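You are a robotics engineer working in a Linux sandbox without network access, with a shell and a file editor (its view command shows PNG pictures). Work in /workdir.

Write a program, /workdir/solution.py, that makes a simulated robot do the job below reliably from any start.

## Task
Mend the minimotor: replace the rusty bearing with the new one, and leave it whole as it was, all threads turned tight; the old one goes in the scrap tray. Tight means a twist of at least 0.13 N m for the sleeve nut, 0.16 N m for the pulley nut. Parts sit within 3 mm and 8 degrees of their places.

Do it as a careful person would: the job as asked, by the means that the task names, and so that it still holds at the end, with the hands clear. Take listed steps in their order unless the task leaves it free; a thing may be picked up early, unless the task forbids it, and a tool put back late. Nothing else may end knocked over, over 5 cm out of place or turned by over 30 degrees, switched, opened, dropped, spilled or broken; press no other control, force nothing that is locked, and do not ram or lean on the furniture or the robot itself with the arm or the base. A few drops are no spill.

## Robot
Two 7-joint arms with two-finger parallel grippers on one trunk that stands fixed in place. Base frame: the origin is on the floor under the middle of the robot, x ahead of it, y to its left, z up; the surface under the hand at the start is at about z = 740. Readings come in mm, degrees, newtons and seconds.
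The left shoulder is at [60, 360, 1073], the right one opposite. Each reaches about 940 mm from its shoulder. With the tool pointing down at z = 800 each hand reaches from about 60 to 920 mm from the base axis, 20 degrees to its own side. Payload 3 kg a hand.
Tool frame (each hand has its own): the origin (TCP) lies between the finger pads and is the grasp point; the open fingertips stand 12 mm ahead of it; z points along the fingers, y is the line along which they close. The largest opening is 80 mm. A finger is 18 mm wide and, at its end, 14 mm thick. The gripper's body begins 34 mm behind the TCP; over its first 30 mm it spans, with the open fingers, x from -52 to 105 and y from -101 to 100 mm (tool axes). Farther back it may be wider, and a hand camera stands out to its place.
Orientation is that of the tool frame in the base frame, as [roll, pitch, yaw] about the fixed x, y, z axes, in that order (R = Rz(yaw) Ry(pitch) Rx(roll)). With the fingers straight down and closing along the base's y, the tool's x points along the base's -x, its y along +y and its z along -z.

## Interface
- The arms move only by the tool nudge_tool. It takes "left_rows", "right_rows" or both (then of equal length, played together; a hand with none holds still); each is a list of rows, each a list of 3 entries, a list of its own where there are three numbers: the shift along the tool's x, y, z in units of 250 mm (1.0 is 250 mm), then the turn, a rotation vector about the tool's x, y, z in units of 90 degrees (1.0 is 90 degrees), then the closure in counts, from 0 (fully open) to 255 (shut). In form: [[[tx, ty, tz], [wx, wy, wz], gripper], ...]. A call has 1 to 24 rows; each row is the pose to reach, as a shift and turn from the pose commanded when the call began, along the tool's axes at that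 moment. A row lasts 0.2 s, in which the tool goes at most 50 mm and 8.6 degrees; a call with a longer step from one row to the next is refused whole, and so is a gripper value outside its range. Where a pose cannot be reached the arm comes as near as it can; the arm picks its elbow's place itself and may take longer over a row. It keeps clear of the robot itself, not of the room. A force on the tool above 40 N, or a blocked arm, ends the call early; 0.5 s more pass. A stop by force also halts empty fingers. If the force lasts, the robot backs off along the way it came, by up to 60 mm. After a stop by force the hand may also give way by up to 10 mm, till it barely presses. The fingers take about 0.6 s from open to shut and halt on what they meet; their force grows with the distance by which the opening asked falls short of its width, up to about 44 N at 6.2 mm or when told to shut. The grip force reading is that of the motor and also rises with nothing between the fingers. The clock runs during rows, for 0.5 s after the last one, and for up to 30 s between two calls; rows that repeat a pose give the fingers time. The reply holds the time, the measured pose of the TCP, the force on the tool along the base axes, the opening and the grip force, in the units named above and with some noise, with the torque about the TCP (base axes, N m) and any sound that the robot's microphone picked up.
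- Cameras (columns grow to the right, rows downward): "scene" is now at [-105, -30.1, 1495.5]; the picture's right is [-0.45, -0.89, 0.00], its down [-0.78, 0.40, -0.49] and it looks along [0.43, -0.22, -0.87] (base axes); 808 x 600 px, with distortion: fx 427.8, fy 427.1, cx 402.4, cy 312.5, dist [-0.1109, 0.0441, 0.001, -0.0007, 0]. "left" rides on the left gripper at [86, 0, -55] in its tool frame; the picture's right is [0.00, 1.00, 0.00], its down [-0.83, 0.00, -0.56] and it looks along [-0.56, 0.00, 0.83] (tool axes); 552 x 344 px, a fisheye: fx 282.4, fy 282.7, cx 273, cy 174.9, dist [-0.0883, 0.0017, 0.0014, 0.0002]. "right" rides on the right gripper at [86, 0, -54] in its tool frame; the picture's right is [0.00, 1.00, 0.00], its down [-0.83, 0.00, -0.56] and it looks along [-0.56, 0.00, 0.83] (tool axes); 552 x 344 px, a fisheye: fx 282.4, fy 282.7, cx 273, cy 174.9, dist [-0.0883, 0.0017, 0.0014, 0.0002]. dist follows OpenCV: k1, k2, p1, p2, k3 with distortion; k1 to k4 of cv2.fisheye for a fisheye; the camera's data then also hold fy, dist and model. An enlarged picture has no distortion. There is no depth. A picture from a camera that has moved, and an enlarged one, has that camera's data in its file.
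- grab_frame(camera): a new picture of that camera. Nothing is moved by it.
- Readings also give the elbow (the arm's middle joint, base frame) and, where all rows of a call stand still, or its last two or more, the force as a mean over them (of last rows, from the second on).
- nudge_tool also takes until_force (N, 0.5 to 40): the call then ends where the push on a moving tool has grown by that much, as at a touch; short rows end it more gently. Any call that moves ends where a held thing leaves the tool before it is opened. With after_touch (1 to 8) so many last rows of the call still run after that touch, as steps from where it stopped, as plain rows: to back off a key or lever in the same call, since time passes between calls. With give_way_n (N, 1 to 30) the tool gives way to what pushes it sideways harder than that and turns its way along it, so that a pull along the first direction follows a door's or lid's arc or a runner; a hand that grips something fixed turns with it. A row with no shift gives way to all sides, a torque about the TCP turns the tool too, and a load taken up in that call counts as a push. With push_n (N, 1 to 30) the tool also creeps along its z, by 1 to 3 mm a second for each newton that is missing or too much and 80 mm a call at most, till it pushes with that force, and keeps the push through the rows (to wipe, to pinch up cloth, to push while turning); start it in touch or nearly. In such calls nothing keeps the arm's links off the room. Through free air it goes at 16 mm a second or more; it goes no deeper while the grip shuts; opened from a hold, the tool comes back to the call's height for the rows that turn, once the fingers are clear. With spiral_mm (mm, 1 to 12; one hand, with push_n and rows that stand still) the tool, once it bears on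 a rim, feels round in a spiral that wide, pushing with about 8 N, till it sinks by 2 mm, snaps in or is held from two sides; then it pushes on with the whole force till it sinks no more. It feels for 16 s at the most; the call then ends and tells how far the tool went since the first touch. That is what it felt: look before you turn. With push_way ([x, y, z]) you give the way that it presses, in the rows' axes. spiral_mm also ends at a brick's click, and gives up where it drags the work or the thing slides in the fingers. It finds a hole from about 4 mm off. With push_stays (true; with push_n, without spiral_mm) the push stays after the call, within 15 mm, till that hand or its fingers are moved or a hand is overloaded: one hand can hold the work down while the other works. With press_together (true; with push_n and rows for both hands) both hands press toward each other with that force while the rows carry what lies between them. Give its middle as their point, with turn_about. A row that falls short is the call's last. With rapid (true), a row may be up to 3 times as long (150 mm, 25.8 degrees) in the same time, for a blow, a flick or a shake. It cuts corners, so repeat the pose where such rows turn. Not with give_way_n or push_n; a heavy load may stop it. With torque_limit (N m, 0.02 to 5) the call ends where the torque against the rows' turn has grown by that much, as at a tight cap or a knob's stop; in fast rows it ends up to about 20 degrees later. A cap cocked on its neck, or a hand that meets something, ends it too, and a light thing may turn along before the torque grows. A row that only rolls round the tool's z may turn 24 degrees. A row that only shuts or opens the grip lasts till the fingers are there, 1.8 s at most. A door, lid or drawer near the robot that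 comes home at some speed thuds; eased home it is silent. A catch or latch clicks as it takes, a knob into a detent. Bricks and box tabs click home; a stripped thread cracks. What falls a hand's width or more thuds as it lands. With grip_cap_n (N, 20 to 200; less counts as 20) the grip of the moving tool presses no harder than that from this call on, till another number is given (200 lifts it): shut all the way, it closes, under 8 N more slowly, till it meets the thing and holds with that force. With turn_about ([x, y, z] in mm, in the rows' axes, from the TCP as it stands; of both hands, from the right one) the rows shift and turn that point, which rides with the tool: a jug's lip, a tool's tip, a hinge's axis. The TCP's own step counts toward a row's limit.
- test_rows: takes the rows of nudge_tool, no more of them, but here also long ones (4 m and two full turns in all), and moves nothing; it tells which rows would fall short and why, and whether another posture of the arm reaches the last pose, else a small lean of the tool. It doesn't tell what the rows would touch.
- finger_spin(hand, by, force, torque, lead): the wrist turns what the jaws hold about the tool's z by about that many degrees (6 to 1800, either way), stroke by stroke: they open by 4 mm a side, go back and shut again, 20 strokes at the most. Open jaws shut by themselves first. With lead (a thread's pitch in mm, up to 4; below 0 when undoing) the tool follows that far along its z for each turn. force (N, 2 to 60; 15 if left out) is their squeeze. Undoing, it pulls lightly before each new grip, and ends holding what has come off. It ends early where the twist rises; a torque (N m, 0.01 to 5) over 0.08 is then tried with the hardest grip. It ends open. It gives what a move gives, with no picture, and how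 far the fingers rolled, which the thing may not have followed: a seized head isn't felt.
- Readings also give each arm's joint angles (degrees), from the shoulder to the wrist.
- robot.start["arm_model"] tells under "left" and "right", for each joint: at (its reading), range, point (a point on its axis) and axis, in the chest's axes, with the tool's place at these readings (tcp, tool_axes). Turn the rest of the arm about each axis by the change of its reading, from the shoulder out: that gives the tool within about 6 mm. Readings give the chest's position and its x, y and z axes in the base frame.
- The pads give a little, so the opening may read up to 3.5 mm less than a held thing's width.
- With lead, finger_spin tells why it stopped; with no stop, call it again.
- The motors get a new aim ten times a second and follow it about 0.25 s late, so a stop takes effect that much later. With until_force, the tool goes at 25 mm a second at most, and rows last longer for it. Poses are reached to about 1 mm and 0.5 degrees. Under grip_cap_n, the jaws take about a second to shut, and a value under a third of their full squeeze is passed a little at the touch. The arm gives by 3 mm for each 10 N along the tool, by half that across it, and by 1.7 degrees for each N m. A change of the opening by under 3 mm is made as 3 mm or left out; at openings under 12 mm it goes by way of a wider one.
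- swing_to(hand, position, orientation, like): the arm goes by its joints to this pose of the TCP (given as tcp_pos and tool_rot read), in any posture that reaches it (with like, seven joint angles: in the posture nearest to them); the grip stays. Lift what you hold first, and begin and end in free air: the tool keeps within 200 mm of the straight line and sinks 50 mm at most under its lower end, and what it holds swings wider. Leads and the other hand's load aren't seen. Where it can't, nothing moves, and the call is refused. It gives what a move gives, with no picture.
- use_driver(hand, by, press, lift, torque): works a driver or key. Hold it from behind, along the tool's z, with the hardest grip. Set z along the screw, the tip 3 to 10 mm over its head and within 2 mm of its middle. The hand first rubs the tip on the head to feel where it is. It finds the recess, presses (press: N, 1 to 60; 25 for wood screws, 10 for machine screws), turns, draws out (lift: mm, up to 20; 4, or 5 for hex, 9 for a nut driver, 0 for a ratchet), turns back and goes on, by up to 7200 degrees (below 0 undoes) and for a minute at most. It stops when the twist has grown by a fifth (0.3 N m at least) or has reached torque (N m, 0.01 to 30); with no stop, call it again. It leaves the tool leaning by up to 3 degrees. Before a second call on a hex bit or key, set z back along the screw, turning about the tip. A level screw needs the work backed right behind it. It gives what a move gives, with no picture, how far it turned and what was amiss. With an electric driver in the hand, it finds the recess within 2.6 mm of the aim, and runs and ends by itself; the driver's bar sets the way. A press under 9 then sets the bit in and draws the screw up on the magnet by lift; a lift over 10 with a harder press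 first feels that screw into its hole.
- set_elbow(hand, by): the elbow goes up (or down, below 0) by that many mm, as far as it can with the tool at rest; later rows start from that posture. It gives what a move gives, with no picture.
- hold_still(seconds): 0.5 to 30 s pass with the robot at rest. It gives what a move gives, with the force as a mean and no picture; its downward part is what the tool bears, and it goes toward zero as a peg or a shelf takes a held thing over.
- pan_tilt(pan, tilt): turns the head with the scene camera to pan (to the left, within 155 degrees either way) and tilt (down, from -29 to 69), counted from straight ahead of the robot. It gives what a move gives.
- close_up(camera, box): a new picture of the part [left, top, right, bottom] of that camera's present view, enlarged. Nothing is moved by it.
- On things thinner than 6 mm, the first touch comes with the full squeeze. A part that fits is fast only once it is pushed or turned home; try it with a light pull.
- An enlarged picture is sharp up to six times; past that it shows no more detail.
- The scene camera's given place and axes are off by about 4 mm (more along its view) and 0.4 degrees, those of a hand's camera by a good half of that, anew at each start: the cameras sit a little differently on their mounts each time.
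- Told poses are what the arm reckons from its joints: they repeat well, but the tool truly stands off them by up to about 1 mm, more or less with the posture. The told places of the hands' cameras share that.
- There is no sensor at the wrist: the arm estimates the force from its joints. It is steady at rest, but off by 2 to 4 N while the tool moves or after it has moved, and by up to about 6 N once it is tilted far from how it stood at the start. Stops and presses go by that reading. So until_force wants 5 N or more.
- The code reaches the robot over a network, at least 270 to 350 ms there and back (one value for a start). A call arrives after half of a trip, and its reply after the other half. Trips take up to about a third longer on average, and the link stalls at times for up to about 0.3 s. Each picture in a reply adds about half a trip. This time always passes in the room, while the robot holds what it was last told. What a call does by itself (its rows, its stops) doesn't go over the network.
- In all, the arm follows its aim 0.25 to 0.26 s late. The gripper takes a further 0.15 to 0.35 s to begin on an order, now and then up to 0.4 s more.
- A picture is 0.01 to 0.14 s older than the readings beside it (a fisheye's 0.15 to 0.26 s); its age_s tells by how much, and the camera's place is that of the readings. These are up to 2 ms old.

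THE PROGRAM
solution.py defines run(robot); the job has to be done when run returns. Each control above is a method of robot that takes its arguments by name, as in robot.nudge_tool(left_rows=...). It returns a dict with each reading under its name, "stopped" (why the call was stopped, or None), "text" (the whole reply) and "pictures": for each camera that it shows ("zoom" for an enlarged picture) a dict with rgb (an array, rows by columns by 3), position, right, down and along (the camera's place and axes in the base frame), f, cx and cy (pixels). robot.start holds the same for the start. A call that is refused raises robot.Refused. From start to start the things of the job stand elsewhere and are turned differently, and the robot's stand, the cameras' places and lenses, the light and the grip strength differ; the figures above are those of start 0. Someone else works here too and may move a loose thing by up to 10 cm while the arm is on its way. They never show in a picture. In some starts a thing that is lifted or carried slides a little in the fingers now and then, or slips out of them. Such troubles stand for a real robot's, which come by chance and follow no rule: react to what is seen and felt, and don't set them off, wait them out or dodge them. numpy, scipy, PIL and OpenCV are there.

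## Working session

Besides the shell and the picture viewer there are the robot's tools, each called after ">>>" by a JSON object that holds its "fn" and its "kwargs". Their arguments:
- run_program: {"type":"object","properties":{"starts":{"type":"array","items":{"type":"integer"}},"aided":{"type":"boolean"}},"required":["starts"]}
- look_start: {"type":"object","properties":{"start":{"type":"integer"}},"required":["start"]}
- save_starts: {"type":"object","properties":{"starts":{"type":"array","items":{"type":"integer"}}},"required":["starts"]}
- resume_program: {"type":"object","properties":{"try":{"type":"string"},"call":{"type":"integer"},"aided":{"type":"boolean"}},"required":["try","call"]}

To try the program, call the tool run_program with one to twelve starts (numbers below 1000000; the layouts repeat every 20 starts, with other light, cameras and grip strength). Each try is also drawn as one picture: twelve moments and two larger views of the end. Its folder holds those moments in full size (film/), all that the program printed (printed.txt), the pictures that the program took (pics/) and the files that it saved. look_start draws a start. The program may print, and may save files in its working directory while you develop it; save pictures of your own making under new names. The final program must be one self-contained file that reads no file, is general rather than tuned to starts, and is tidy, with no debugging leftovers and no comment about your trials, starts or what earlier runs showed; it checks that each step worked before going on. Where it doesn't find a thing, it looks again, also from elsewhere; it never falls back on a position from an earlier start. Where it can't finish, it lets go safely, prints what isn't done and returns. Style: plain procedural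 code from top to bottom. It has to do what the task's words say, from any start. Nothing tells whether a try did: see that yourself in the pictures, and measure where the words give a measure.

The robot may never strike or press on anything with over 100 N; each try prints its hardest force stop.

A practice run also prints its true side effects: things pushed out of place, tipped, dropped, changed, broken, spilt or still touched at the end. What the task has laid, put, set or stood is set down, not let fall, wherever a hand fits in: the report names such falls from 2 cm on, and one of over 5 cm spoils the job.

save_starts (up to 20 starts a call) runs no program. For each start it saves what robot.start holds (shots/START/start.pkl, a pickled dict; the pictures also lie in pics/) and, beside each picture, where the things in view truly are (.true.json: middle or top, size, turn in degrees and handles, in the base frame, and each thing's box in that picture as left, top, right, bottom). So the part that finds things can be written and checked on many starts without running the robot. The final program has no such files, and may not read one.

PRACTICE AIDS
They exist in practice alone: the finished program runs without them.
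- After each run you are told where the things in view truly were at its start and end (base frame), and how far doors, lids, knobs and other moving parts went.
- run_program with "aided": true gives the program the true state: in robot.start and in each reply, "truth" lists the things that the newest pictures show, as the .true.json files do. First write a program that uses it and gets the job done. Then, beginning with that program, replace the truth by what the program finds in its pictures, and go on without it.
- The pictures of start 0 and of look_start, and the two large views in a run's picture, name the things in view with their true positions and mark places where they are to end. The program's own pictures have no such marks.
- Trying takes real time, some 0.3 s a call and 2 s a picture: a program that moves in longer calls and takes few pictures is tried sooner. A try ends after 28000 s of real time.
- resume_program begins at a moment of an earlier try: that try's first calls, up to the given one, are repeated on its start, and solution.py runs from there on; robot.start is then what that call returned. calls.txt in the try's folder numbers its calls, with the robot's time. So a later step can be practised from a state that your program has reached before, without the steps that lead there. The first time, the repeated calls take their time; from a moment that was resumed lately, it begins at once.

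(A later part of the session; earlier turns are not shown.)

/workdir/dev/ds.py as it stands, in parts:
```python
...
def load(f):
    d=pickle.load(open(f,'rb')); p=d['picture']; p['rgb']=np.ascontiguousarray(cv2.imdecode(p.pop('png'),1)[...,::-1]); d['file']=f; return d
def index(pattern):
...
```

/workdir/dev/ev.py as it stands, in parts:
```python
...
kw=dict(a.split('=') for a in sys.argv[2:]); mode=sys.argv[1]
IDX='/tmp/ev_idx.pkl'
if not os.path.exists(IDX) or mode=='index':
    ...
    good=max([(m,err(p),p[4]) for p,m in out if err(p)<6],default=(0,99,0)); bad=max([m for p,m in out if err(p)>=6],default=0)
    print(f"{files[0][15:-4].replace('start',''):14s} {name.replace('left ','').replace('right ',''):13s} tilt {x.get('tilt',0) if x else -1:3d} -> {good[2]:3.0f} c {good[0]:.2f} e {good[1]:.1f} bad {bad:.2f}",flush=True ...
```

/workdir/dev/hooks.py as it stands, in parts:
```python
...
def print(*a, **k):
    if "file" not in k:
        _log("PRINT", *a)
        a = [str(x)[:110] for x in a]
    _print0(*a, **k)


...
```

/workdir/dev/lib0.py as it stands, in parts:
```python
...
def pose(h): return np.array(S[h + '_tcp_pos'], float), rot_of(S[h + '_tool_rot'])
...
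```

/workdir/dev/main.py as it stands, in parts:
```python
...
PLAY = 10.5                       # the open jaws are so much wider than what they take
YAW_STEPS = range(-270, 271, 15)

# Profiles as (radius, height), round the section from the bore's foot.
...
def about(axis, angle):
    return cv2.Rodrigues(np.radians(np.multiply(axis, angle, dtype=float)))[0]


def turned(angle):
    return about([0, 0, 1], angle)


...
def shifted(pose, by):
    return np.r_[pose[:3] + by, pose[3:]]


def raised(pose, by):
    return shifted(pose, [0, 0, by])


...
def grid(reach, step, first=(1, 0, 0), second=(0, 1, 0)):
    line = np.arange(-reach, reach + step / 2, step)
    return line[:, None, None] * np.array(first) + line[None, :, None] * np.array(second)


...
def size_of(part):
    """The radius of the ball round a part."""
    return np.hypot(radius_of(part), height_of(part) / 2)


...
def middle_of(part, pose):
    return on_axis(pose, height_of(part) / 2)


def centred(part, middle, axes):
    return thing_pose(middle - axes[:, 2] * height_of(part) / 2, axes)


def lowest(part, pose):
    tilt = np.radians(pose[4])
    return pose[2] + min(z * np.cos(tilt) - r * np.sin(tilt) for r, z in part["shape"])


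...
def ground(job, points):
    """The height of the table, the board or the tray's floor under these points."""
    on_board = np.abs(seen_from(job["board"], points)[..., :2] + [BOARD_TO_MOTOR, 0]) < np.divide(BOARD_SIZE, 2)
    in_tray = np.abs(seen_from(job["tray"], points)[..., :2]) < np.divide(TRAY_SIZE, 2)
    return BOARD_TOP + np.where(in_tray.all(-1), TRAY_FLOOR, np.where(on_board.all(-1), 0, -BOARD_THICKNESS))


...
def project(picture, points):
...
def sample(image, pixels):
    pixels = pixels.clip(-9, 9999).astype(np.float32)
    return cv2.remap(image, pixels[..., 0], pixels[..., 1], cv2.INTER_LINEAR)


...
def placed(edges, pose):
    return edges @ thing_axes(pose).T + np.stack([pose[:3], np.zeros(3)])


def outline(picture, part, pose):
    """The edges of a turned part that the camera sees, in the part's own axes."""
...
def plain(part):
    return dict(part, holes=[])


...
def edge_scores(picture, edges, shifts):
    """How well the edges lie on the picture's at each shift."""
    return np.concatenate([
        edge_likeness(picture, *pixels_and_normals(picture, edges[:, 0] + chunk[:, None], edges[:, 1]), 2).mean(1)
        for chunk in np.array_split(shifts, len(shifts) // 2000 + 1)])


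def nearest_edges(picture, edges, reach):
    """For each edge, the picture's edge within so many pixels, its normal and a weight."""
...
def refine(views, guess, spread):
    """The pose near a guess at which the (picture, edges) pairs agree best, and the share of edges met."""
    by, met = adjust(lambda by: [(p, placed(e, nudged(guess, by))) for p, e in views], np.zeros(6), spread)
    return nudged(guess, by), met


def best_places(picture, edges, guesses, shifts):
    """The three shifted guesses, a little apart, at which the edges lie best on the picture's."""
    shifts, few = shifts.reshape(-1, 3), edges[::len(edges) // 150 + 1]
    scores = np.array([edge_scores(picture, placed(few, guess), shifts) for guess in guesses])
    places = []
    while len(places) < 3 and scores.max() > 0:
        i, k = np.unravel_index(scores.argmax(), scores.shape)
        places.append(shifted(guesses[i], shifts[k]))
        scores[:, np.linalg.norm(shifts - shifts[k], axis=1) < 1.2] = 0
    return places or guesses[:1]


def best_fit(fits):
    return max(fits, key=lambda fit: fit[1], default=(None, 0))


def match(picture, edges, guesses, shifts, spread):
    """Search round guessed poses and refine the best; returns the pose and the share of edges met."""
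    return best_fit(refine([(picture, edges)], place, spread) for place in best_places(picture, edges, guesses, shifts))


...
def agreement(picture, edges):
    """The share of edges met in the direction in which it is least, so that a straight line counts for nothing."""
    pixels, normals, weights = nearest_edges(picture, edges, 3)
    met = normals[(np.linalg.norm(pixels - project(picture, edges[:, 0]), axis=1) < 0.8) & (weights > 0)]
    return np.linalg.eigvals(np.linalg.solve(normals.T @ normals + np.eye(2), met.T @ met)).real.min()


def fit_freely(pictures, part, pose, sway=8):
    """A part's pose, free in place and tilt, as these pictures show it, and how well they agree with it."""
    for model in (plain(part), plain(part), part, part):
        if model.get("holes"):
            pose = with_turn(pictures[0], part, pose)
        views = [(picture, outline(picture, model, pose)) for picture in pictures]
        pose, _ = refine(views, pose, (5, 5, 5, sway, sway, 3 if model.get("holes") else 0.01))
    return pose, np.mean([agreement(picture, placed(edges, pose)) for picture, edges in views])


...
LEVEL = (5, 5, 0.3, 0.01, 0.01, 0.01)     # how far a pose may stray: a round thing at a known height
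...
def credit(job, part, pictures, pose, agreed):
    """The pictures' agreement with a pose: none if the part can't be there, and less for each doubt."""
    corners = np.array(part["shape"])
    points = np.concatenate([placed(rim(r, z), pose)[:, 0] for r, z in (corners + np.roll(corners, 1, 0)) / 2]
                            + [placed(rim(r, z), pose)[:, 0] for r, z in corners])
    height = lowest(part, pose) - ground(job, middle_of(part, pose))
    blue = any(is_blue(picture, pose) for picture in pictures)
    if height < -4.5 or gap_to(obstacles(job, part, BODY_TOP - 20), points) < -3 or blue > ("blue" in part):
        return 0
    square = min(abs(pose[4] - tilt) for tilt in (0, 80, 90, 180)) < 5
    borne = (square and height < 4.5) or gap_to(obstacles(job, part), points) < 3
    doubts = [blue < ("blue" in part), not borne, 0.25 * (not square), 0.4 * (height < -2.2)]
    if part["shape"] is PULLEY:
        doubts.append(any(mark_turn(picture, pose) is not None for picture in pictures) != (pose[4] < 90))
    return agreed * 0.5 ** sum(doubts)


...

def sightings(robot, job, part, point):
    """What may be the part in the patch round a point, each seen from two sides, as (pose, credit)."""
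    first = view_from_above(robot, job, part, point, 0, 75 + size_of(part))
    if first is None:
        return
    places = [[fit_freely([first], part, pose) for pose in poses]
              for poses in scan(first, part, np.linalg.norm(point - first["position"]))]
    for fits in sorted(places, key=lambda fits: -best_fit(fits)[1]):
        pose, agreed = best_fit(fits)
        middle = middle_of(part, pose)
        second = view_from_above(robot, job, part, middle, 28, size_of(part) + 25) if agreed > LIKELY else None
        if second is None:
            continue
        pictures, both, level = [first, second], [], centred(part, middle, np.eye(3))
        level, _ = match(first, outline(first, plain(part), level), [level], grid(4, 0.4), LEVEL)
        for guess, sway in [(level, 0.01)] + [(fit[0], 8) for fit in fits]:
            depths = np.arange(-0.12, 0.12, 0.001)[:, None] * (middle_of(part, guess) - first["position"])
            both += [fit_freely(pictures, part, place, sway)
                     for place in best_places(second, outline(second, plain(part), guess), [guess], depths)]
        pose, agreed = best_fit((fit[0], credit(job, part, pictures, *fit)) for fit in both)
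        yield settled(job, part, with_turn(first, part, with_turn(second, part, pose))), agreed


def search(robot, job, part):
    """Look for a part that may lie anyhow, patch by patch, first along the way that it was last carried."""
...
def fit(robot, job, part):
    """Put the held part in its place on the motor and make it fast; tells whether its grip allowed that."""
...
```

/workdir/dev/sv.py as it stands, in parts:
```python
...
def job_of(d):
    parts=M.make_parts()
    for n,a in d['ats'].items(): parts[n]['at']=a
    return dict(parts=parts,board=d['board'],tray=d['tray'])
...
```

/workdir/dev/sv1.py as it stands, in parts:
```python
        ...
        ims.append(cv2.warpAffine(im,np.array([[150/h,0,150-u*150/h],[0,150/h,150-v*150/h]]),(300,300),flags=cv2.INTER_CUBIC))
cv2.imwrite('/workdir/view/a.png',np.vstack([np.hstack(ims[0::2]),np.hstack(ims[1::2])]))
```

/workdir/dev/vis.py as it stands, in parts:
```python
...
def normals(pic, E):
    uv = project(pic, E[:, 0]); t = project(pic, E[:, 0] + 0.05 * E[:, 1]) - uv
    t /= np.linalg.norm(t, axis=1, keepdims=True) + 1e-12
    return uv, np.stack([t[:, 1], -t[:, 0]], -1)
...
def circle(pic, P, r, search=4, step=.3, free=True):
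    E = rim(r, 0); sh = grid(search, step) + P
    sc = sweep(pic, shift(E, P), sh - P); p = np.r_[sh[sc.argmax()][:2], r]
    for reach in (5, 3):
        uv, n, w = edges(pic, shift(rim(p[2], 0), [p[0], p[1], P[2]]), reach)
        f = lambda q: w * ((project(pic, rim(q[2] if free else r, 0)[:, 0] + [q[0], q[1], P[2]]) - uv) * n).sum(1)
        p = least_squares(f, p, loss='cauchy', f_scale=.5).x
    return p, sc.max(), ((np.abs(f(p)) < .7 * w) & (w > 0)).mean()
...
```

```bash
cd /workdir/dev; cat > /tmp/p1.py <<'E'
CHROMA=1
def contrast(picture, pixels, normals, blur):
    layers = picture.setdefault("layers", {})
    if blur not in layers:
        image = np.log(picture["rgb"].astype(np.float32) + 25)
        light = image.mean(2, keepdims=True)
        image = cv2.GaussianBlur(LIGHT*light + CHROMA * (image - light), (0, 0), blur)
        gx, gy = (cv2.Sobel(image, cv2.CV_32F, *way, scale=blur / 8) for way in ((1, 0), (0, 1)))
        layers[blur] = np.dstack([(gx * gx).mean(2), (gx * gy).mean(2), (gy * gy).mean(2)])
    xx, xy, yy = np.moveaxis(sample(layers[blur], pixels), -1, 0)
    across = xx * normals[..., 0] ** 2 + 2 * xy * normals[..., 0] * normals[..., 1] + yy * normals[..., 1] ** 2
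    return across, xx + yy - across
LIGHT=1
E
export OMP_NUM_THREADS=1 OPENBLAS_NUM_THREADS=1; time (python3 ev.py hard patch=/tmp/p1.py > /tmp/e0.txt & python3 ev.py hard patch=/tmp/p1.py CHROMA=3 LIGHT=0.8 > /tmp/e1.txt; wait); paste /tmp/e0.txt <(cut -c38- /tmp/e1.txt)
```

```text
30_0/m043      sleeve nut    tilt  79 ->  79 c 0.36 e 1.6 bad 0.00	 ->  79 c 0.29 e 1.5 bad 0.00
30_10/m078     rusty bearing tilt  56 ->   0 c 0.00 e 99.0 bad 0.00	 ->   0 c 0.00 e 99.0 bad 0.00
30_3/m039      sleeve nut    tilt  79 ->  79 c 0.44 e 1.2 bad 0.06	 ->  79 c 0.41 e 1.3 bad 0.00
30_3/m044      sleeve nut    tilt  79 ->  87 c 0.28 e 2.7 bad 0.00	 ->  79 c 0.42 e 2.1 bad 0.14
30_3/m088      rusty bearing tilt  41 ->  41 c 0.20 e 3.6 bad 0.00	 ->  42 c 0.16 e 4.5 bad 0.00
30_3/m090      rusty bearing tilt  41 ->  41 c 0.47 e 2.0 bad 0.00	 ->  41 c 0.37 e 2.1 bad 0.00
30_8/m027      pulley        tilt 180 -> 180 c 0.32 e 3.1 bad 0.00	 -> 179 c 0.34 e 3.9 bad 0.00
30_8/m037      pulley        tilt 180 -> 180 c 0.58 e 2.4 bad 0.00	 -> 179 c 0.50 e 2.3 bad 0.00
30_8/m041      pulley        tilt 180 -> 180 c 0.50 e 2.5 bad 0.00	 -> 180 c 0.45 e 2.7 bad 0.00
30_8/m045      pulley        tilt 180 -> 180 c 0.50 e 2.8 bad 0.00	 -> 180 c 0.47 e 3.0 bad 0.00
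30_8/m049      pulley        tilt 180 -> 180 c 0.61 e 2.3 bad 0.00	 -> 179 c 0.39 e 2.5 bad 0.00
30_8/m053      pulley        tilt  90 ->  91 c 0.28 e 1.7 bad 0.00	 ->  91 c 0.33 e 1.6 bad 0.00
30_8/m056      pulley        tilt  90 ->  90 c 0.34 e 1.6 bad 0.00	 ->  90 c 0.33 e 1.5 bad 0.00
30_9/m126      sleeve nut    tilt  79 ->  79 c 0.43 e 2.2 bad 0.00	 ->  79 c 0.40 e 2.0 bad 0.00
30_9/m129      sleeve nut    tilt  79 ->  89 c 0.29 e 3.1 bad 0.11	 ->  89 c 0.28 e 3.3 bad 0.00
30_9/m132      sleeve nut    tilt  79 ->  88 c 0.30 e 3.5 bad 0.00	 ->  79 c 0.43 e 0.7 bad 0.00
31_11/m045     sleeve nut    tilt  79 ->  81 c 0.22 e 3.8 bad 0.13	 ->  80 c 0.57 e 1.1 bad 0.00
31_12/m020     pulley nut    tilt 180 -> 178 c 0.50 e 1.7 bad 0.00	 -> 177 c 0.52 e 1.7 bad 0.00
31_12/m023     pulley nut    tilt 180 -> 180 c 0.42 e 3.4 bad 0.00	 -> 177 c 0.42 e 4.0 bad 0.00
31_12/m025     pulley nut    tilt 180 -> 180 c 0.63 e 2.6 bad 0.00	 -> 179 c 0.63 e 2.8 bad 0.00
31_12/m029     pulley nut    tilt  90 ->  91 c 0.38 e 3.1 bad 0.00	 ->  89 c 0.42 e 1.1 bad 0.14
31_12/m035     pulley nut    tilt 180 -> 180 c 0.38 e 1.8 bad 0.00	 -> 177 c 0.37 e 1.8 bad 0.00
31_12/m037     pulley nut    tilt 180 -> 179 c 0.58 e 3.1 bad 0.00	 -> 178 c 0.40 e 3.5 bad 0.00
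31_12/m040     pulley nut    tilt 180 -> 178 c 0.57 e 2.0 bad 0.00	 -> 178 c 0.59 e 2.0 bad 0.00
31_12/m043     pulley nut    tilt 180 -> 178 c 0.32 e 1.8 bad 0.00	 -> 177 c 0.34 e 1.9 bad 0.00
31_12/m046     pulley nut    tilt  90 ->  91 c 0.45 e 2.8 bad 0.00	 ->  91 c 0.52 e 2.9 bad 0.00
31_12/m049     pulley nut    tilt  90 ->  90 c 0.33 e 1.4 bad 0.00	 ->  91 c 0.37 e 1.4 bad 0.00
31_12/m051     pulley nut    tilt  90 ->  89 c 0.41 e 2.3 bad 0.00	 ->  89 c 0.38 e 2.7 bad 0.00
31_12/m054     pulley nut    tilt  90 ->  91 c 0.28 e 4.3 bad 0.00	 ->  91 c 0.25 e 1.1 bad 0.00
31_12/m057     pulley nut    tilt  90 ->  90 c 0.35 e 1.1 bad 0.00	 ->  92 c 0.32 e 0.9 bad 0.00
31_12/m101     sleeve nut    tilt  79 ->  80 c 0.51 e 1.5 bad 0.00	 ->  80 c 0.53 e 1.6 bad 0.00
31_13/m026     pulley        tilt  34 ->  34 c 0.42 e 1.3 bad 0.00	 ->  34 c 0.39 e 1.5 bad 0.00
31_13/m041     sleeve nut    tilt  90 ->  81 c 0.18 e 3.6 bad 0.00	 ->  81 c 0.15 e 4.4 bad 0.00
31_13/m044     sleeve nut    tilt  90 ->  77 c 0.16 e 4.6 bad 0.04	 ->  79 c 0.22 e 5.2 bad 0.03
31_13/m049     sleeve nut    tilt  90 ->   0 c 0.00 e 99.0 bad 0.14	 ->  83 c 0.14 e 5.8 bad 0.00
31_13/m054     sleeve nut    tilt  90 ->   0 c 0.00 e 99.0 bad 0.06	 ->  79 c 0.15 e 3.4 bad 0.00
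31_13/m072     sleeve nut    tilt  90 ->   0 c 0.00 e 99.0 bad 0.14	 ->   0 c 0.00 e 99.0 bad 0.13
31_13/m150     sleeve nut    tilt  90 ->   0 c 0.00 e 99.0 bad 0.13	 ->   0 c 0.00 e 99.0 bad 0.11
31_13/m155     sleeve nut    tilt  90 ->   0 c 0.00 e 99.0 bad 0.13	 ->   0 c 0.00 e 99.0 bad 0.15
31_15/m073     rusty bearing tilt  30 ->  30 c 0.29 e 0.8 bad 0.00	 ->  30 c 0.22 e 0.8 bad 0.00
31_15/m089     rusty bearing tilt  30 ->  15 c 0.09 e 2.4 bad 0.05	 ->  16 c 0.10 e 2.2 bad 0.05
31_16/m026     pulley        tilt  37 ->  37 c 0.44 e 1.3 bad 0.00	 ->  37 c 0.40 e 1.2 bad 0.00
31_16/m029     pulley        tilt  37 ->  37 c 0.43 e 1.2 bad 0.00	 ->  36 c 0.43 e 1.2 bad 0.00
31_17/m046     sleeve nut    tilt  79 ->  79 c 0.41 e 2.5 bad 0.00	 ->  82 c 0.33 e 2.2 bad 0.00
31_17/m119     sleeve nut    tilt  90 ->   0 c 0.00 e 99.0 bad 0.09	 ->   0 c 0.00 e 99.0 bad 0.06
31_17/m139     sleeve nut    tilt  90 ->  89 c 0.47 e 1.2 bad 0.00	 ->  89 c 0.45 e 1.3 bad 0.00
31_20/m088     sleeve nut    tilt  79 ->  79 c 0.46 e 2.0 bad 0.00	 ->  79 c 0.41 e 2.0 bad 0.00
31_20/m092     sleeve nut    tilt  90 ->  89 c 0.26 e 2.7 bad 0.00	 ->  89 c 0.28 e 2.8 bad 0.00
31_20/m096     sleeve nut    tilt  90 ->  90 c 0.54 e 2.0 bad 0.00	 ->  90 c 0.52 e 2.1 bad 0.00
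31_20/m099     sleeve nut    tilt  90 ->  90 c 0.35 e 1.1 bad 0.00	 ->  90 c 0.21 e 3.3 bad 0.11
31_20/m104     sleeve nut    tilt  90 ->  90 c 0.56 e 1.0 bad 0.00	 ->  90 c 0.54 e 1.1 bad 0.00
real	2m5.358s
user	3m58.065s
sys	0m1.205s
```

```bash
cd /workdir; python3 - <<'E'
import pickle,glob,re
for run,lo,hi in (('031_start13',41,175),('031_start11',45,100),('030_start9',126,136),('030_start3',39,48),('031_start20',88,104),('031_start17',119,140)):
    log=open(f'runs/{run}/log.txt').read(); out=[];last=None
    for n in range(lo,hi+1):
        try:d=pickle.load(open(f'runs/{run}/m{n:03d}.pkl','rb'))
        except: continue
        if d.get('who')!='view': continue
        t=re.search(r'([\d.]+) +view m%03d'%n,log)[1]
        known=[a for k,a in d['ats'].items() if a is not None and 'sleeve' in k and k!=d['part']]
        xs=[x for x in d['truth'] or [] if 'sleeve nut' in x['name'] and 'centre' in x and x.get('tilt',0)>5]
        for x in xs:
            s=(x['centre'],x['tilt'],x['yaw'])
            if s!=last: out.append(f"m{n} t{t} {[int(c) for c in x['centre']]} {x['tilt']} {x['yaw']}"); last=s
    print(run,' | '.join(out[:14]))
E
```

```text
031_start13 m41 t494.5 [437, 335, 767] 90 9.0
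031_start11 m45 t583.5 [407, 179, 766] 79 105.0
030_start9 m126 t1253.0 [466, 385, 766] 79 16.0
030_start3 m39 t458.4 [414, 283, 766] 79 -4.0
031_start20 m88 t807.9 [553, 77, 766] 79 -73.0 | m92 t860.4 [514, 155, 767] 90 -61.0
031_start17 m119 t1154.8 [364, 72, 767] 90 -97.0
```

```bash
cd /workdir/dev; cp main.py main_v3a.py; python3 - <<'E'
s=open('main.py').read()
s=s.replace('''def fit_freely(pictures, part, pose, sway=8):''','''def fit_freely(pictures, part, pose, sway=(8, 8)):''')
s=s.replace('''(5, 5, 5, sway, sway, 3 if model.get("holes") else 0.01))''','''(5, 5, 5, *sway, 3 if model.get("holes") else 0.01))''')
old=s[s.index("        pictures, both, level = [first, second]"):s.index("            depths = np.arange(-0.12")]
new='''        pictures, both = [first, second], []
        for guess, sway in resting(first, part, pose) + [(fit[0], (8, 8)) for fit in fits]:
'''
s=s.replace(old,new)
s=s.replace('''def sightings(robot, job, part, point):''','''def resting(picture, part, pose):
    """How a part seen about so may stand or lie on level ground, as (pose, how far it may sway)."""
    ways = []
    for tilt in [0] + [tilt for tilt in RESTS[1:] if abs(tilt - pose[4]) < 25]:
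        sway = (8 if tilt % 180 else 0.01, 0.01)
        guesses = [centred(part, middle_of(part, pose), turned(pose[5] + by) @ about([0, 1, 0], tilt))
                   for by in ((0, -4, 4, -8, 8) if tilt % 180 else (0,))]
        edges = outline(picture, plain(part), guesses[0])
        ways.append((match(picture, edges, guesses, grid(4, 0.4), (5, 5, 0.3, *sway, 0.01))[0], sway))
    return ways


def sightings(robot, job, part, point):''')
s=s.replace("for tilt in (0, 80, 90, 180)) < 5","for tilt in RESTS) < 5")
s=s.replace("YAW_STEPS = range(-270, 271, 15)","YAW_STEPS = range(-270, 271, 15)\nRESTS = (0, 79, 90, 180)          # the tilts at which the parts can lie on level ground")
open('main.py','w').write(s)
E
export OMP_NUM_THREADS=1 OPENBLAS_NUM_THREADS=1; time (python3 ev.py hard  > /tmp/e2.txt & python3 ev.py hard patch=/tmp/p1.py CHROMA=2 LIGHT=1 > /tmp/e3.txt; wait); paste /tmp/e0.txt <(cut -c42- /tmp/e2.txt) <(cut -c42- /tmp/e3.txt) | grep -v "tilt 180"
```

```text
30_0/m043      sleeve nut    tilt  79 ->  79 c 0.36 e 1.6 bad 0.00	 79 c 0.44 e 2.8 bad 0.00	 79 c 0.43 e 2.8 bad 0.00
30_10/m078     rusty bearing tilt  56 ->   0 c 0.00 e 99.0 bad 0.00	  0 c 0.00 e 99.0 bad 0.00	  0 c 0.00 e 99.0 bad 0.00
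30_3/m039      sleeve nut    tilt  79 ->  79 c 0.44 e 1.2 bad 0.06	 79 c 0.44 e 1.2 bad 0.06	 79 c 0.44 e 1.3 bad 0.08
30_3/m044      sleeve nut    tilt  79 ->  87 c 0.28 e 2.7 bad 0.00	 79 c 0.47 e 2.1 bad 0.00	 87 c 0.31 e 3.0 bad 0.00
30_3/m088      rusty bearing tilt  41 ->  41 c 0.20 e 3.6 bad 0.00	 41 c 0.20 e 3.6 bad 0.00	 42 c 0.22 e 4.0 bad 0.00
30_3/m090      rusty bearing tilt  41 ->  41 c 0.47 e 2.0 bad 0.00	 41 c 0.47 e 2.0 bad 0.00	 41 c 0.46 e 2.0 bad 0.00
30_8/m053      pulley        tilt  90 ->  91 c 0.28 e 1.7 bad 0.00	 91 c 0.28 e 1.7 bad 0.00	 91 c 0.28 e 1.7 bad 0.00
30_8/m056      pulley        tilt  90 ->  90 c 0.34 e 1.6 bad 0.00	 90 c 0.34 e 1.6 bad 0.00	 90 c 0.34 e 1.6 bad 0.00
30_9/m126      sleeve nut    tilt  79 ->  79 c 0.43 e 2.2 bad 0.00	 79 c 0.45 e 2.1 bad 0.00	  0 c 0.00 e 99.0 bad 0.09
30_9/m129      sleeve nut    tilt  79 ->  89 c 0.29 e 3.1 bad 0.11	 89 c 0.29 e 3.1 bad 0.11	 89 c 0.28 e 4.5 bad 0.00
30_9/m132      sleeve nut    tilt  79 ->  88 c 0.30 e 3.5 bad 0.00	 88 c 0.30 e 3.5 bad 0.00	 79 c 0.46 e 0.7 bad 0.12
31_11/m045     sleeve nut    tilt  79 ->  81 c 0.22 e 3.8 bad 0.13	 79 c 0.55 e 1.1 bad 0.13	 79 c 0.62 e 1.1 bad 0.00
31_12/m029     pulley nut    tilt  90 ->  91 c 0.38 e 3.1 bad 0.00	 91 c 0.38 e 3.1 bad 0.00	 90 c 0.42 e 1.1 bad 0.00
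31_12/m046     pulley nut    tilt  90 ->  91 c 0.45 e 2.8 bad 0.00	 91 c 0.45 e 2.8 bad 0.00	 91 c 0.52 e 2.9 bad 0.00
31_12/m049     pulley nut    tilt  90 ->  90 c 0.33 e 1.4 bad 0.00	 90 c 0.33 e 1.4 bad 0.00	 90 c 0.37 e 1.4 bad 0.00
31_12/m051     pulley nut    tilt  90 ->  89 c 0.41 e 2.3 bad 0.00	 89 c 0.41 e 2.3 bad 0.00	 89 c 0.39 e 2.5 bad 0.00
31_12/m054     pulley nut    tilt  90 ->  91 c 0.28 e 4.3 bad 0.00	 91 c 0.28 e 4.3 bad 0.00	 91 c 0.36 e 4.4 bad 0.00
31_12/m057     pulley nut    tilt  90 ->  90 c 0.35 e 1.1 bad 0.00	 90 c 0.35 e 1.1 bad 0.00	 90 c 0.35 e 1.1 bad 0.00
31_12/m101     sleeve nut    tilt  79 ->  80 c 0.51 e 1.5 bad 0.00	 80 c 0.51 e 1.5 bad 0.00	 79 c 0.52 e 1.7 bad 0.00
31_13/m026     pulley        tilt  34 ->  34 c 0.42 e 1.3 bad 0.00	 34 c 0.42 e 1.3 bad 0.00	 34 c 0.42 e 1.3 bad 0.00
31_13/m041     sleeve nut    tilt  90 ->  81 c 0.18 e 3.6 bad 0.00	 79 c 0.24 e 3.0 bad 0.00	 81 c 0.15 e 4.1 bad 0.00
31_13/m044     sleeve nut    tilt  90 ->  77 c 0.16 e 4.6 bad 0.04	 77 c 0.16 e 4.6 bad 0.04	 90 c 0.28 e 1.4 bad 0.00
31_13/m049     sleeve nut    tilt  90 ->   0 c 0.00 e 99.0 bad 0.14	  0 c 0.00 e 99.0 bad 0.14	  0 c 0.00 e 99.0 bad 0.10
31_13/m054     sleeve nut    tilt  90 ->   0 c 0.00 e 99.0 bad 0.06	  0 c 0.00 e 99.0 bad 0.06	  0 c 0.00 e 99.0 bad 0.08
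31_13/m072     sleeve nut    tilt  90 ->   0 c 0.00 e 99.0 bad 0.14	  0 c 0.00 e 99.0 bad 0.14	  0 c 0.00 e 99.0 bad 0.13
31_13/m150     sleeve nut    tilt  90 ->   0 c 0.00 e 99.0 bad 0.13	  0 c 0.00 e 99.0 bad 0.13	  0 c 0.00 e 99.0 bad 0.13
31_13/m155     sleeve nut    tilt  90 ->   0 c 0.00 e 99.0 bad 0.13	 90 c 0.23 e 2.4 bad 0.04	 90 c 0.19 e 2.5 bad 0.00
31_15/m073     rusty bearing tilt  30 ->  30 c 0.29 e 0.8 bad 0.00	 30 c 0.29 e 0.8 bad 0.00	 30 c 0.28 e 0.8 bad 0.00
31_15/m089     rusty bearing tilt  30 ->  15 c 0.09 e 2.4 bad 0.05	 15 c 0.09 e 2.4 bad 0.05	 12 c 0.10 e 3.0 bad 0.00
31_16/m026     pulley        tilt  37 ->  37 c 0.44 e 1.3 bad 0.00	 37 c 0.44 e 1.3 bad 0.00	 37 c 0.44 e 1.3 bad 0.00
31_16/m029     pulley        tilt  37 ->  37 c 0.43 e 1.2 bad 0.00	 37 c 0.43 e 1.2 bad 0.00	 37 c 0.44 e 1.2 bad 0.00
31_17/m046     sleeve nut    tilt  79 ->  79 c 0.41 e 2.5 bad 0.00	 79 c 0.41 e 2.5 bad 0.00	 79 c 0.40 e 2.5 bad 0.00
31_17/m119     sleeve nut    tilt  90 ->   0 c 0.00 e 99.0 bad 0.09	 90 c 0.55 e 1.8 bad 0.05	 90 c 0.56 e 1.8 bad 0.05
31_17/m139     sleeve nut    tilt  90 ->  89 c 0.47 e 1.2 bad 0.00	 90 c 0.59 e 1.3 bad 0.00	 90 c 0.57 e 1.2 bad 0.00
31_20/m088     sleeve nut    tilt  79 ->  79 c 0.46 e 2.0 bad 0.00	 79 c 0.47 e 2.0 bad 0.00	 79 c 0.46 e 2.1 bad 0.00
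31_20/m092     sleeve nut    tilt  90 ->  89 c 0.26 e 2.7 bad 0.00	 90 c 0.29 e 1.0 bad 0.00	 90 c 0.29 e 0.9 bad 0.00
31_20/m096     sleeve nut    tilt  90 ->  90 c 0.54 e 2.0 bad 0.00	 90 c 0.54 e 2.0 bad 0.00	 90 c 0.54 e 2.1 bad 0.00
31_20/m099     sleeve nut    tilt  90 ->  90 c 0.35 e 1.1 bad 0.00	 90 c 0.35 e 1.1 bad 0.00	 90 c 0.37 e 1.1 bad 0.00
31_20/m104     sleeve nut    tilt  90 ->  90 c 0.56 e 1.0 bad 0.00	 90 c 0.57 e 1.0 bad 0.00	 90 c 0.58 e 1.1 bad 0.00
real	2m8.714s
user	4m11.851s
sys	0m1.144s
```

```bash
cd /workdir/dev; cp main_v3a.py main.py; python3 - <<'E'
s=open('main.py').read()
def rep(a,b,n=1):
    global s
    assert s.count(a)>=1,a
    s=s.replace(a,b)
rep('''def best_places(picture, edges, guesses, shifts):
    """The three shifted guesses, a little apart, at which the edges lie best on the picture's."""
    shifts, few = shifts.reshape(-1, 3), edges[::len(edges) // 150 + 1]
    scores = np.array([edge_scores(picture, placed(few, guess), shifts) for guess in guesses])
''','''def best_places(views, guesses, shifts):
    """The three shifted guesses, a little apart, at which the (picture, edges) pairs agree best."""
    shifts = shifts.reshape(-1, 3)
    scores = sum(np.array([edge_scores(picture, placed(edges[::len(edges) // 150 + 1], guess), shifts)
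                           for guess in guesses]) for picture, edges in views)
''')
rep('''    return best_fit(refine([(picture, edges)], place, spread) for place in best_places(picture, edges, guesses, shifts))''',
'''    views = [(picture, edges)]
    return best_fit(refine(views, place, spread) for place in best_places(views, guesses, shifts))''')
rep('''def fit_freely(pictures, part, pose, sway=8):''','''def fit_freely(pictures, part, pose, sway=(8, 8)):''')
rep('''(5, 5, 5, sway, sway, 3 if model.get("holes") else 0.01))''','''(5, 5, 5, *sway, 3 if model.get("holes") else 0.01))''')
old=s[s.index("        pictures, both, level = [first, second]"):s.index("        pose, agreed = best_fit((fit[0], credit")]
new='''        pictures = [first, second]
        both = [fit_freely(pictures, part, place, sway)
                for guesses, shifts, sway in ways_to_lie(job, part, first, [fit[0] for fit in fits], pose)
                for place in best_places([(p, outline(p, plain(part), guesses[0])) for p in pictures], guesses, shifts)]
'''
rep(old,new)
rep('''def sightings(robot, job, part, point):''','''def ways_to_lie(job, part, picture, poses, best):
    """What one picture leaves open: these poses or upright, nearer or farther, or at rest on the ground.

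    Each is given as guesses, shifts to try them at, and how far the part may sway.
    """
    middle, ways = middle_of(part, best), []
    ray, level = middle - picture["position"], centred(part, middle, np.eye(3))
    level, _ = match(picture, outline(picture, plain(part), level), [level], grid(4, 0.4), LEVEL)
    for pose, sway in [(level, (0.01, 0.01))] + [(pose, (8, 8)) for pose in poses]:
        ways.append(([pose], np.arange(-0.12, 0.12, 0.001)[:, None] * (middle_of(part, pose) - picture["position"]), sway))
    for tilt in RESTS[1:]:
        if abs(tilt - best[4]) < 25:
            lying = [centred(part, middle, turned(best[5] + by) @ about([0, 1, 0], tilt)) for by in (0, -3, 3, -6, 6, -9, 9)]
            sink = ray * (ground(job, middle) - lowest(part, lying[0])) / ray[2]
            ways.append(([shifted(pose, sink) for pose in lying], grid(5, 0.4), (8, 0.01)))
    return ways


def sightings(robot, job, part, point):''')
rep("for tilt in (0, 80, 90, 180)) < 5","for tilt in RESTS) < 5")
rep("YAW_STEPS = range(-270, 271, 15)","YAW_STEPS = range(-270, 271, 15)\nRESTS = (0, 79, 90, 180)          # the tilts at which the parts can lie on level ground")
open('main.py','w').write(s)
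E
export OMP_NUM_THREADS=1 OPENBLAS_NUM_THREADS=1; time (python3 ev.py hard part=sleeve > /tmp/e2.txt & python3 ev.py hard part=sleeve patch=/tmp/p1.py CHROMA=2 LIGHT=1 > /tmp/e3.txt; wait); paste <(grep sleeve /tmp/e0.txt) <(cut -c42- /tmp/e2.txt) <(cut -c42- /tmp/e3.txt) | grep -v "tilt 180"
```

```text
30_0/m043      sleeve nut    tilt  79 ->  79 c 0.36 e 1.6 bad 0.00	 79 c 0.44 e 2.8 bad 0.00	 79 c 0.43 e 2.8 bad 0.00
30_3/m039      sleeve nut    tilt  79 ->  79 c 0.44 e 1.2 bad 0.06	 79 c 0.44 e 1.2 bad 0.07	 79 c 0.44 e 1.3 bad 0.05
30_3/m044      sleeve nut    tilt  79 ->  87 c 0.28 e 2.7 bad 0.00	 79 c 0.47 e 2.1 bad 0.00	 87 c 0.31 e 3.0 bad 0.00
30_9/m126      sleeve nut    tilt  79 ->  79 c 0.43 e 2.2 bad 0.00	 79 c 0.46 e 2.1 bad 0.00	  0 c 0.00 e 99.0 bad 0.15
30_9/m129      sleeve nut    tilt  79 ->  89 c 0.29 e 3.1 bad 0.11	 89 c 0.29 e 3.1 bad 0.00	 89 c 0.28 e 3.1 bad 0.24
30_9/m132      sleeve nut    tilt  79 ->  88 c 0.30 e 3.5 bad 0.00	 79 c 0.48 e 0.6 bad 0.00	 79 c 0.46 e 0.7 bad 0.00
31_11/m045     sleeve nut    tilt  79 ->  81 c 0.22 e 3.8 bad 0.13	 79 c 0.55 e 1.1 bad 0.13	 79 c 0.62 e 1.1 bad 0.00
31_12/m101     sleeve nut    tilt  79 ->  80 c 0.51 e 1.5 bad 0.00	 80 c 0.51 e 1.5 bad 0.00	 79 c 0.52 e 1.7 bad 0.00
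31_13/m041     sleeve nut    tilt  90 ->  81 c 0.18 e 3.6 bad 0.00	 90 c 0.27 e 2.4 bad 0.00	 81 c 0.15 e 4.1 bad 0.00
31_13/m044     sleeve nut    tilt  90 ->  77 c 0.16 e 4.6 bad 0.04	 77 c 0.16 e 4.4 bad 0.04	 90 c 0.28 e 1.5 bad 0.00
31_13/m049     sleeve nut    tilt  90 ->   0 c 0.00 e 99.0 bad 0.14	  0 c 0.00 e 99.0 bad 0.15	  0 c 0.00 e 99.0 bad 0.10
31_13/m054     sleeve nut    tilt  90 ->   0 c 0.00 e 99.0 bad 0.06	  0 c 0.00 e 99.0 bad 0.06	  0 c 0.00 e 99.0 bad 0.08
31_13/m072     sleeve nut    tilt  90 ->   0 c 0.00 e 99.0 bad 0.14	  0 c 0.00 e 99.0 bad 0.14	  0 c 0.00 e 99.0 bad 0.13
31_13/m150     sleeve nut    tilt  90 ->   0 c 0.00 e 99.0 bad 0.13	  0 c 0.00 e 99.0 bad 0.15	  0 c 0.00 e 99.0 bad 0.13
31_13/m155     sleeve nut    tilt  90 ->   0 c 0.00 e 99.0 bad 0.13	 90 c 0.27 e 1.5 bad 0.00	 90 c 0.26 e 1.5 bad 0.00
31_17/m046     sleeve nut    tilt  79 ->  79 c 0.41 e 2.5 bad 0.00	 79 c 0.41 e 2.5 bad 0.00	 79 c 0.40 e 2.5 bad 0.00
31_17/m119     sleeve nut    tilt  90 ->   0 c 0.00 e 99.0 bad 0.09	 90 c 0.55 e 1.8 bad 0.00	 90 c 0.56 e 1.8 bad 0.00
31_17/m139     sleeve nut    tilt  90 ->  89 c 0.47 e 1.2 bad 0.00	 90 c 0.59 e 1.3 bad 0.00	 90 c 0.57 e 1.2 bad 0.00
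31_20/m088     sleeve nut    tilt  79 ->  79 c 0.46 e 2.0 bad 0.00	 79 c 0.48 e 2.0 bad 0.00	 79 c 0.46 e 2.1 bad 0.00
31_20/m092     sleeve nut    tilt  90 ->  89 c 0.26 e 2.7 bad 0.00	 90 c 0.28 e 1.0 bad 0.00	 90 c 0.29 e 0.9 bad 0.00
31_20/m096     sleeve nut    tilt  90 ->  90 c 0.54 e 2.0 bad 0.00	 90 c 0.54 e 2.0 bad 0.00	 90 c 0.54 e 2.1 bad 0.00
31_20/m099     sleeve nut    tilt  90 ->  90 c 0.35 e 1.1 bad 0.00	 90 c 0.35 e 1.1 bad 0.00	 90 c 0.36 e 1.1 bad 0.00
31_20/m104     sleeve nut    tilt  90 ->  90 c 0.56 e 1.0 bad 0.00	 90 c 0.57 e 1.0 bad 0.00	 90 c 0.58 e 1.1 bad 0.00
real	1m12.762s
user	2m19.170s
sys	0m0.751s
```

```bash
cd /workdir/dev; cat > sv2.py <<'E'
# sv2.py RUN/mNNN ... : brute-force fit round the truth, show met edges
from sv import *
ims=[]
idx={g[1][0][14:-4]:g for g in pickle.load(open('/tmp/ev_idx.pkl','rb'))}
for name in sys.argv[1:]:
    _,files,x,pn=idx[name]; ds=[load(f) for f in files]; job=job_of(ds[0]); part=job['parts'][pn]; c=np.array(x['centre'])
    pics=[ds[0]['picture'],min(ds[1:],key=lambda d:np.linalg.norm(d['point'][:2]-c[:2]))['picture']]
    fits=[]
    for h in range(0,360,6):
        g=M.centred(part,c,M.turned(h)@M.about([0,1,0],x['tilt'])); g=M.raised(g,757-M.lowest(part,g)) if c[2]<775 else g
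        v=[(p,M.outline(p,part,g)) for p in pics]; sh=M.grid(3,0.5).reshape(-1,3)
        sc=sum(M.edge_scores(p,M.placed(e[::3],g),sh) for p,e in v); fits.append((sc.max(),M.shifted(g,sh[sc.argmax()])))
    fits=[M.fit_freely(pics,part,g,(8,0.01)) for _,g in sorted(fits,key=lambda f:-f[0])[:4]]
    pose,a=M.best_fit(fits); print(name,pose,'low',M.lowest(part,pose)-757,'agree',[round(M.agreement(p,M.placed(M.outline(p,part,pose),pose)),2) for p in pics],'err',M.middle_of(part,pose)-c)
    for pic in pics:
        e=M.placed(M.outline(pic,part,pose),pose); px,n,w=M.nearest_edges(pic,e,3); pr=M.project(pic,e[:,0]); ok=(np.linalg.norm(px-pr,axis=1)<0.8)&(w>0)
        u,v=M.project(pic,M.middle_of(part,pose)); h=pic['f']*(M.size_of(part)+3)/np.linalg.norm(pose[:3]-pic['position']); k=200/h
        im=cv2.warpAffine(np.ascontiguousarray(pic['rgb'][...,::-1]),np.array([[k,0,200-u*k],[0,k,200-v*k]]),(400,400),flags=cv2.INTER_CUBIC)
        for (a,b),o in zip((pr-[u,v])*k+200,ok): cv2.circle(im,(int(a),int(b)),1,(0,255,0) if o else (0,0,255),-1)
        cv2.putText(im,f'{h/(M.size_of(part)+3):.1f} px/mm',(3,14),0,0.5,(0,255,255),1); ims.append(im)
cv2.imwrite('/workdir/view/a.png',np.vstack([np.hstack(ims[0::2]),np.hstack(ims[1::2])]))
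E
python3 sv2.py 031_start13/m041 031_start13/m044 030_start9/m129 031_start20/m092
```

```text
031_start13/m041 [434.41 349.5  764.93 -81.33  90.   -81.33] low -1.868020880801737 agree [np.float64(0.2), np.float64(0.36)] err [-0.17 -1.32 -2.07]
031_start13/m044 [434.24 349.97 765.67 -81.13  90.   -81.13] low -1.1267259763354787 agree [np.float64(0.27), np.float64(0.35)] err [-0.29 -0.84 -1.33]
030_start9/m129 [ 472.38  399.19  763.85 -115.01   79.06 -113.83] low 1.0074799308057436 agree [np.float64(0.26), np.float64(0.26)] err [ 0.03 -0.18  0.89]
031_start20/m092 [500.5  147.78 767.65  28.59  90.    28.59] low 0.8467841659909254 agree [np.float64(0.01), np.float64(0.56)] err [0.55 0.44 0.65]
```

View /workdir/view/a.png

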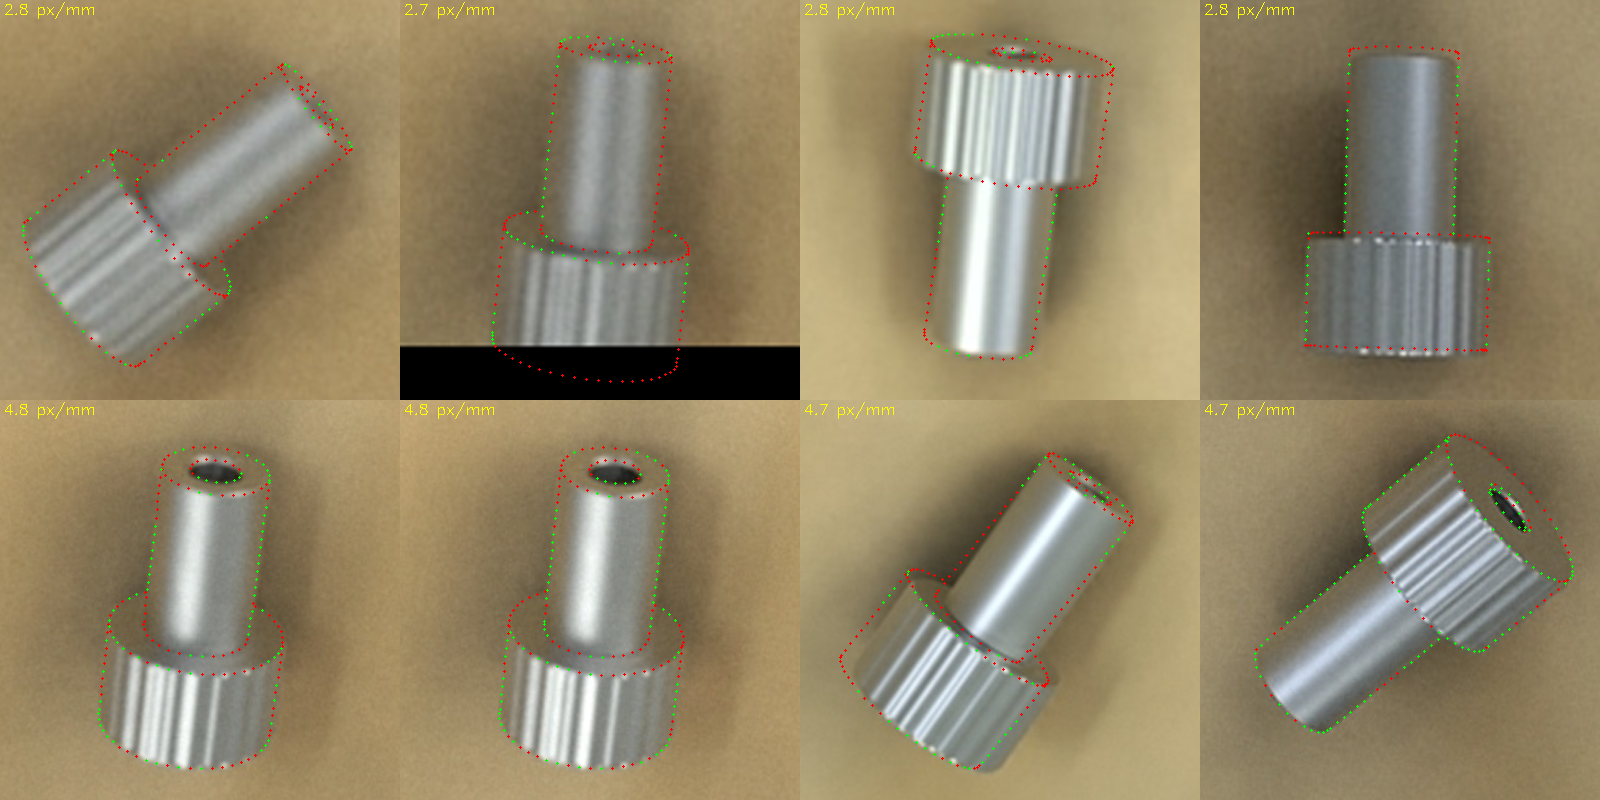

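```bash
cd /workdir/dev; python3 - <<'E'
s=open('ev.py').read()
s=s.replace('''bad {bad:.2f}",flush=True)''','''bad {bad:.2f}",*[f"[{m:.2f} t{p[4]:.0f} {(M.middle_of(part,p)-job['board'][:3]).round()} low {M.lowest(part,p)-M.ground(job,p[:3]):.0f}]" for p,m in out if err(p)>=6 and m>0.14],flush=True)''')
open('ev.py','w').write(s)
E
export OMP_NUM_THREADS=1 OPENBLAS_NUM_THREADS=1; (python3 ev.py false part='nut|collar|pulley|bearing' half=0 > /tmp/f0.txt & python3 ev.py false part='nut|collar|pulley|bearing' half=1 > /tmp/f1.txt; wait); cat /tmp/f0.txt /tmp/f1.txt | grep "\[" | cut -c1-29,63- | sort -k3 | cut -c1-170; cat /tmp/f0.txt /tmp/f1.txt | wc -l
```

```text
31_18/m050     collar         0.14 [0.14 t90 [-128.  -22.   17.] low 4]
30_7/m234      collar         0.15 [0.15 t90 [236. -13.  -6.] low -1]
30_7/m228      collar         0.15 [0.15 t90 [45. 44. 13.] low 1]
31_18/m047     collar         0.16 [0.16 t0 [ -1. -96. 129.] low 123]
30_7/m226      collar         0.16 [0.16 t103 [-42. -45.  18.] low 5]
30_7/m231      collar         0.16 [0.16 t90 [74.  4. 13.] low 0]
30_7/m255      pulley         0.17 [0.17 t107 [73. 10. 95.] low 68]
30_9/m158      collar         0.17 [0.17 t90 [77.  2. 12.] low 0]
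30_7/m219      collar         0.18 [0.18 t79 [87.  1. 16.] low 3]
30_9/m150      collar         0.21 [0.21 t79 [87. -1. 13.] low 0] [0.20 t79 [87. -1. 13.] low 0] [0.15 t90 [-130.   31.   10.] low -2]
30_7/m215      collar         0.23 [0.23 t76 [ 59.   8. 123.] low 110] [0.16 t90 [-130.    7.   12.] low -0]
30_5/m070      new bearing    0.19 [0.19 t71 [ 60.   1. 123.] low 103]
31_11/m177     new bearing    0.20 [0.20 t72 [ 66.   1. 112.] low 91] [0.14 t79 [  43. -139.   24.] low 3]
30_0/m069      rusty bearing  0.16 [0.16 t79 [ -58. -280.   20.] low -1]
30_10/m071     rusty bearing  0.17 [0.17 t90 [  99. -325.   24.] low 21]
31_17/m084     rusty bearing  0.18 [0.18 t90 [  33. -294.   22.] low -2]
30_0/m075      rusty bearing  0.19 [0.19 t79 [-132. -312.   23.] low 2]
30_10/m060     rusty bearing  0.20 [0.20 t90 [ -59. -276.   23.] low -1]
30_10/m067     rusty bearing  0.20 [0.20 t90 [ -60. -283.   24.] low -0]
31_17/m079     rusty bearing  0.21 [0.21 t0 [ -1.  -0. 166.] low 160]
30_10/m083     rusty bearing  0.21 [0.21 t83 [ 251. -172.    3.] low -1] [0.15 t79 [ 214. -177.    3.] low -1]
31_17/m067     rusty bearing  0.21 [0.21 t90 [ -57. -276.   25.] low 1] [0.14 t90 [ -45. -304.   21.] low 1]
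31_15/m085     rusty bearing  0.22 [0.22 t0 [ -2.  -0. 165.] low 159]
31_17/m075     rusty bearing  0.25 [0.25 t109 [ 65.  -1. 111.] low 90]
31_15/m080     rusty bearing  0.38 [0.38 t109 [ 62.  -1. 114.] low 93]
30_7/m161      sleeve nut     0.14 [0.14 t11 [-32.  16. 127.] low 111]
31_11/m107     sleeve nut     0.15 [0.14 t79 [-144.  -47.   12.] low 4] [0.15 t79 [-140.  -16.    9.] low 0]
31_11/m128     sleeve nut     0.15 [0.15 t0 [ 193. -195.   -1.] low 0]
30_9/m262      pulley nut     0.15 [0.15 t27 [  -2. -250.   28.] low 15]
31_20/m050     sleeve nut     0.15 [0.15 t79 [43. 46.  8.] low -1]
31_11/m104     sleeve nut     0.15 [0.15 t87 [193.  -4.  -4.] low 3]
31_13/m204     sleeve nut     0.15 [0.15 t90 [ 225. -293.   -3.] low 4]
30_9/m226      pulley nut     0.15 [0.15 t90 [-129.   35.   14.] low -0]
30_7/m179      sleeve nut     0.15 [0.15 t90 [-130.  -16.   12.] low 2]
31_13/m183     sleeve nut     0.15 [0.15 t90 [-58. 280.  32.] low 22]
31_11/m069     sleeve nut     0.16 [0.16 t0 [-27.  13. 146.] low 130]
30_7/m166      sleeve nut     0.16 [0.16 t0 [-28. -14. 145.] low 129]
31_13/m213     sleeve nut     0.16 [0.16 t79 [-139.  324.   11.] low 2]
31_11/m110     sleeve nut     0.17 [0.17 t79 [120. 325.   9.] low 0]
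31_13/m222     sleeve nut     0.17 [0.17 t82 [ 116. -334.   -7.] low 1]
31_13/m188     sleeve nut     0.17 [0.17 t90 [-144.   56.    8.] low -2]
31_13/m218     sleeve nut     0.17 [0.17 t90 [124. 329.  11.] low 1]
31_11/m087     sleeve nut     0.17 [0.17 t90 [193.  10.  -6.] low 1] [0.17 t90 [188.   5.  -9.] low -2]
30_7/m175      sleeve nut     0.17 [0.17 t91 [ 43. -55.  10.] low 0]
31_13/m140     sleeve nut     0.18 [0.14 t162 [ 44. -62. 131.] low 113] [0.18 t9 [ 31.  17. 127.] low 110]
31_11/m064     sleeve nut     0.18 [0.18 t0 [ 18. -56. 138.] low 122]
31_11/m134     sleeve nut     0.18 [0.18 t88 [ 116. -334.   -5.] low 2]
31_13/m119     sleeve nut     0.18 [0.18 t91 [ -60. -294.   11.] low -4]
31_13/m178     sleeve nut     0.19 [0.19 t90 [235. -87.  -8.] low -1] [0.19 t79 [245. -71. -10.] low -1]
30_3/m057      sleeve nut     0.20 [0.20 t79 [-138.  325.   11.] low 2]
31_11/m119     sleeve nut     0.20 [0.20 t81 [ -68. -268.   19.] low 6] [0.14 t90 [-110. -211.   14.] low -0] [0.20 t79 [   8. -216.   12.] low -1]
30_9/m244      pulley nut     0.20 [0.20 t90 [ 47. -48.  16.] low 3]
30_9/m252      pulley nut     0.20 [0.20 t90 [47. 46. 15.] low 1]
31_11/m054     sleeve nut     0.20 [0.20 t95 [55. 43. 22.] low 11]
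31_13/m145     sleeve nut     0.21 [0.21 t163 [ 50.  44. 110.] low 92]
31_13/m201     sleeve nut     0.21 [0.21 t74 [ -58. -293.   21.] low 7]
31_11/m099     sleeve nut     0.21 [0.21 t79 [-139.  325.    8.] low -1]
31_13/m067     sleeve nut     0.27 [0.15 t0 [ 45. -62. 115.] low 99] [0.27 t164 [ 50.  45. 108.] low 90]
30_9/m247      pulley nut     0.28 [0.28 t86 [-45.  44.  17.] low 3]
31_11/m059     sleeve nut     0.29 [0.29 t161 [ 18. -55. 153.] low 135] [0.16 t11 [ 35.   2. 127.] low 110]
30_3/m062      sleeve nut     0.29 [0.29 t88 [53. 39. 31.] low 22]
206
```

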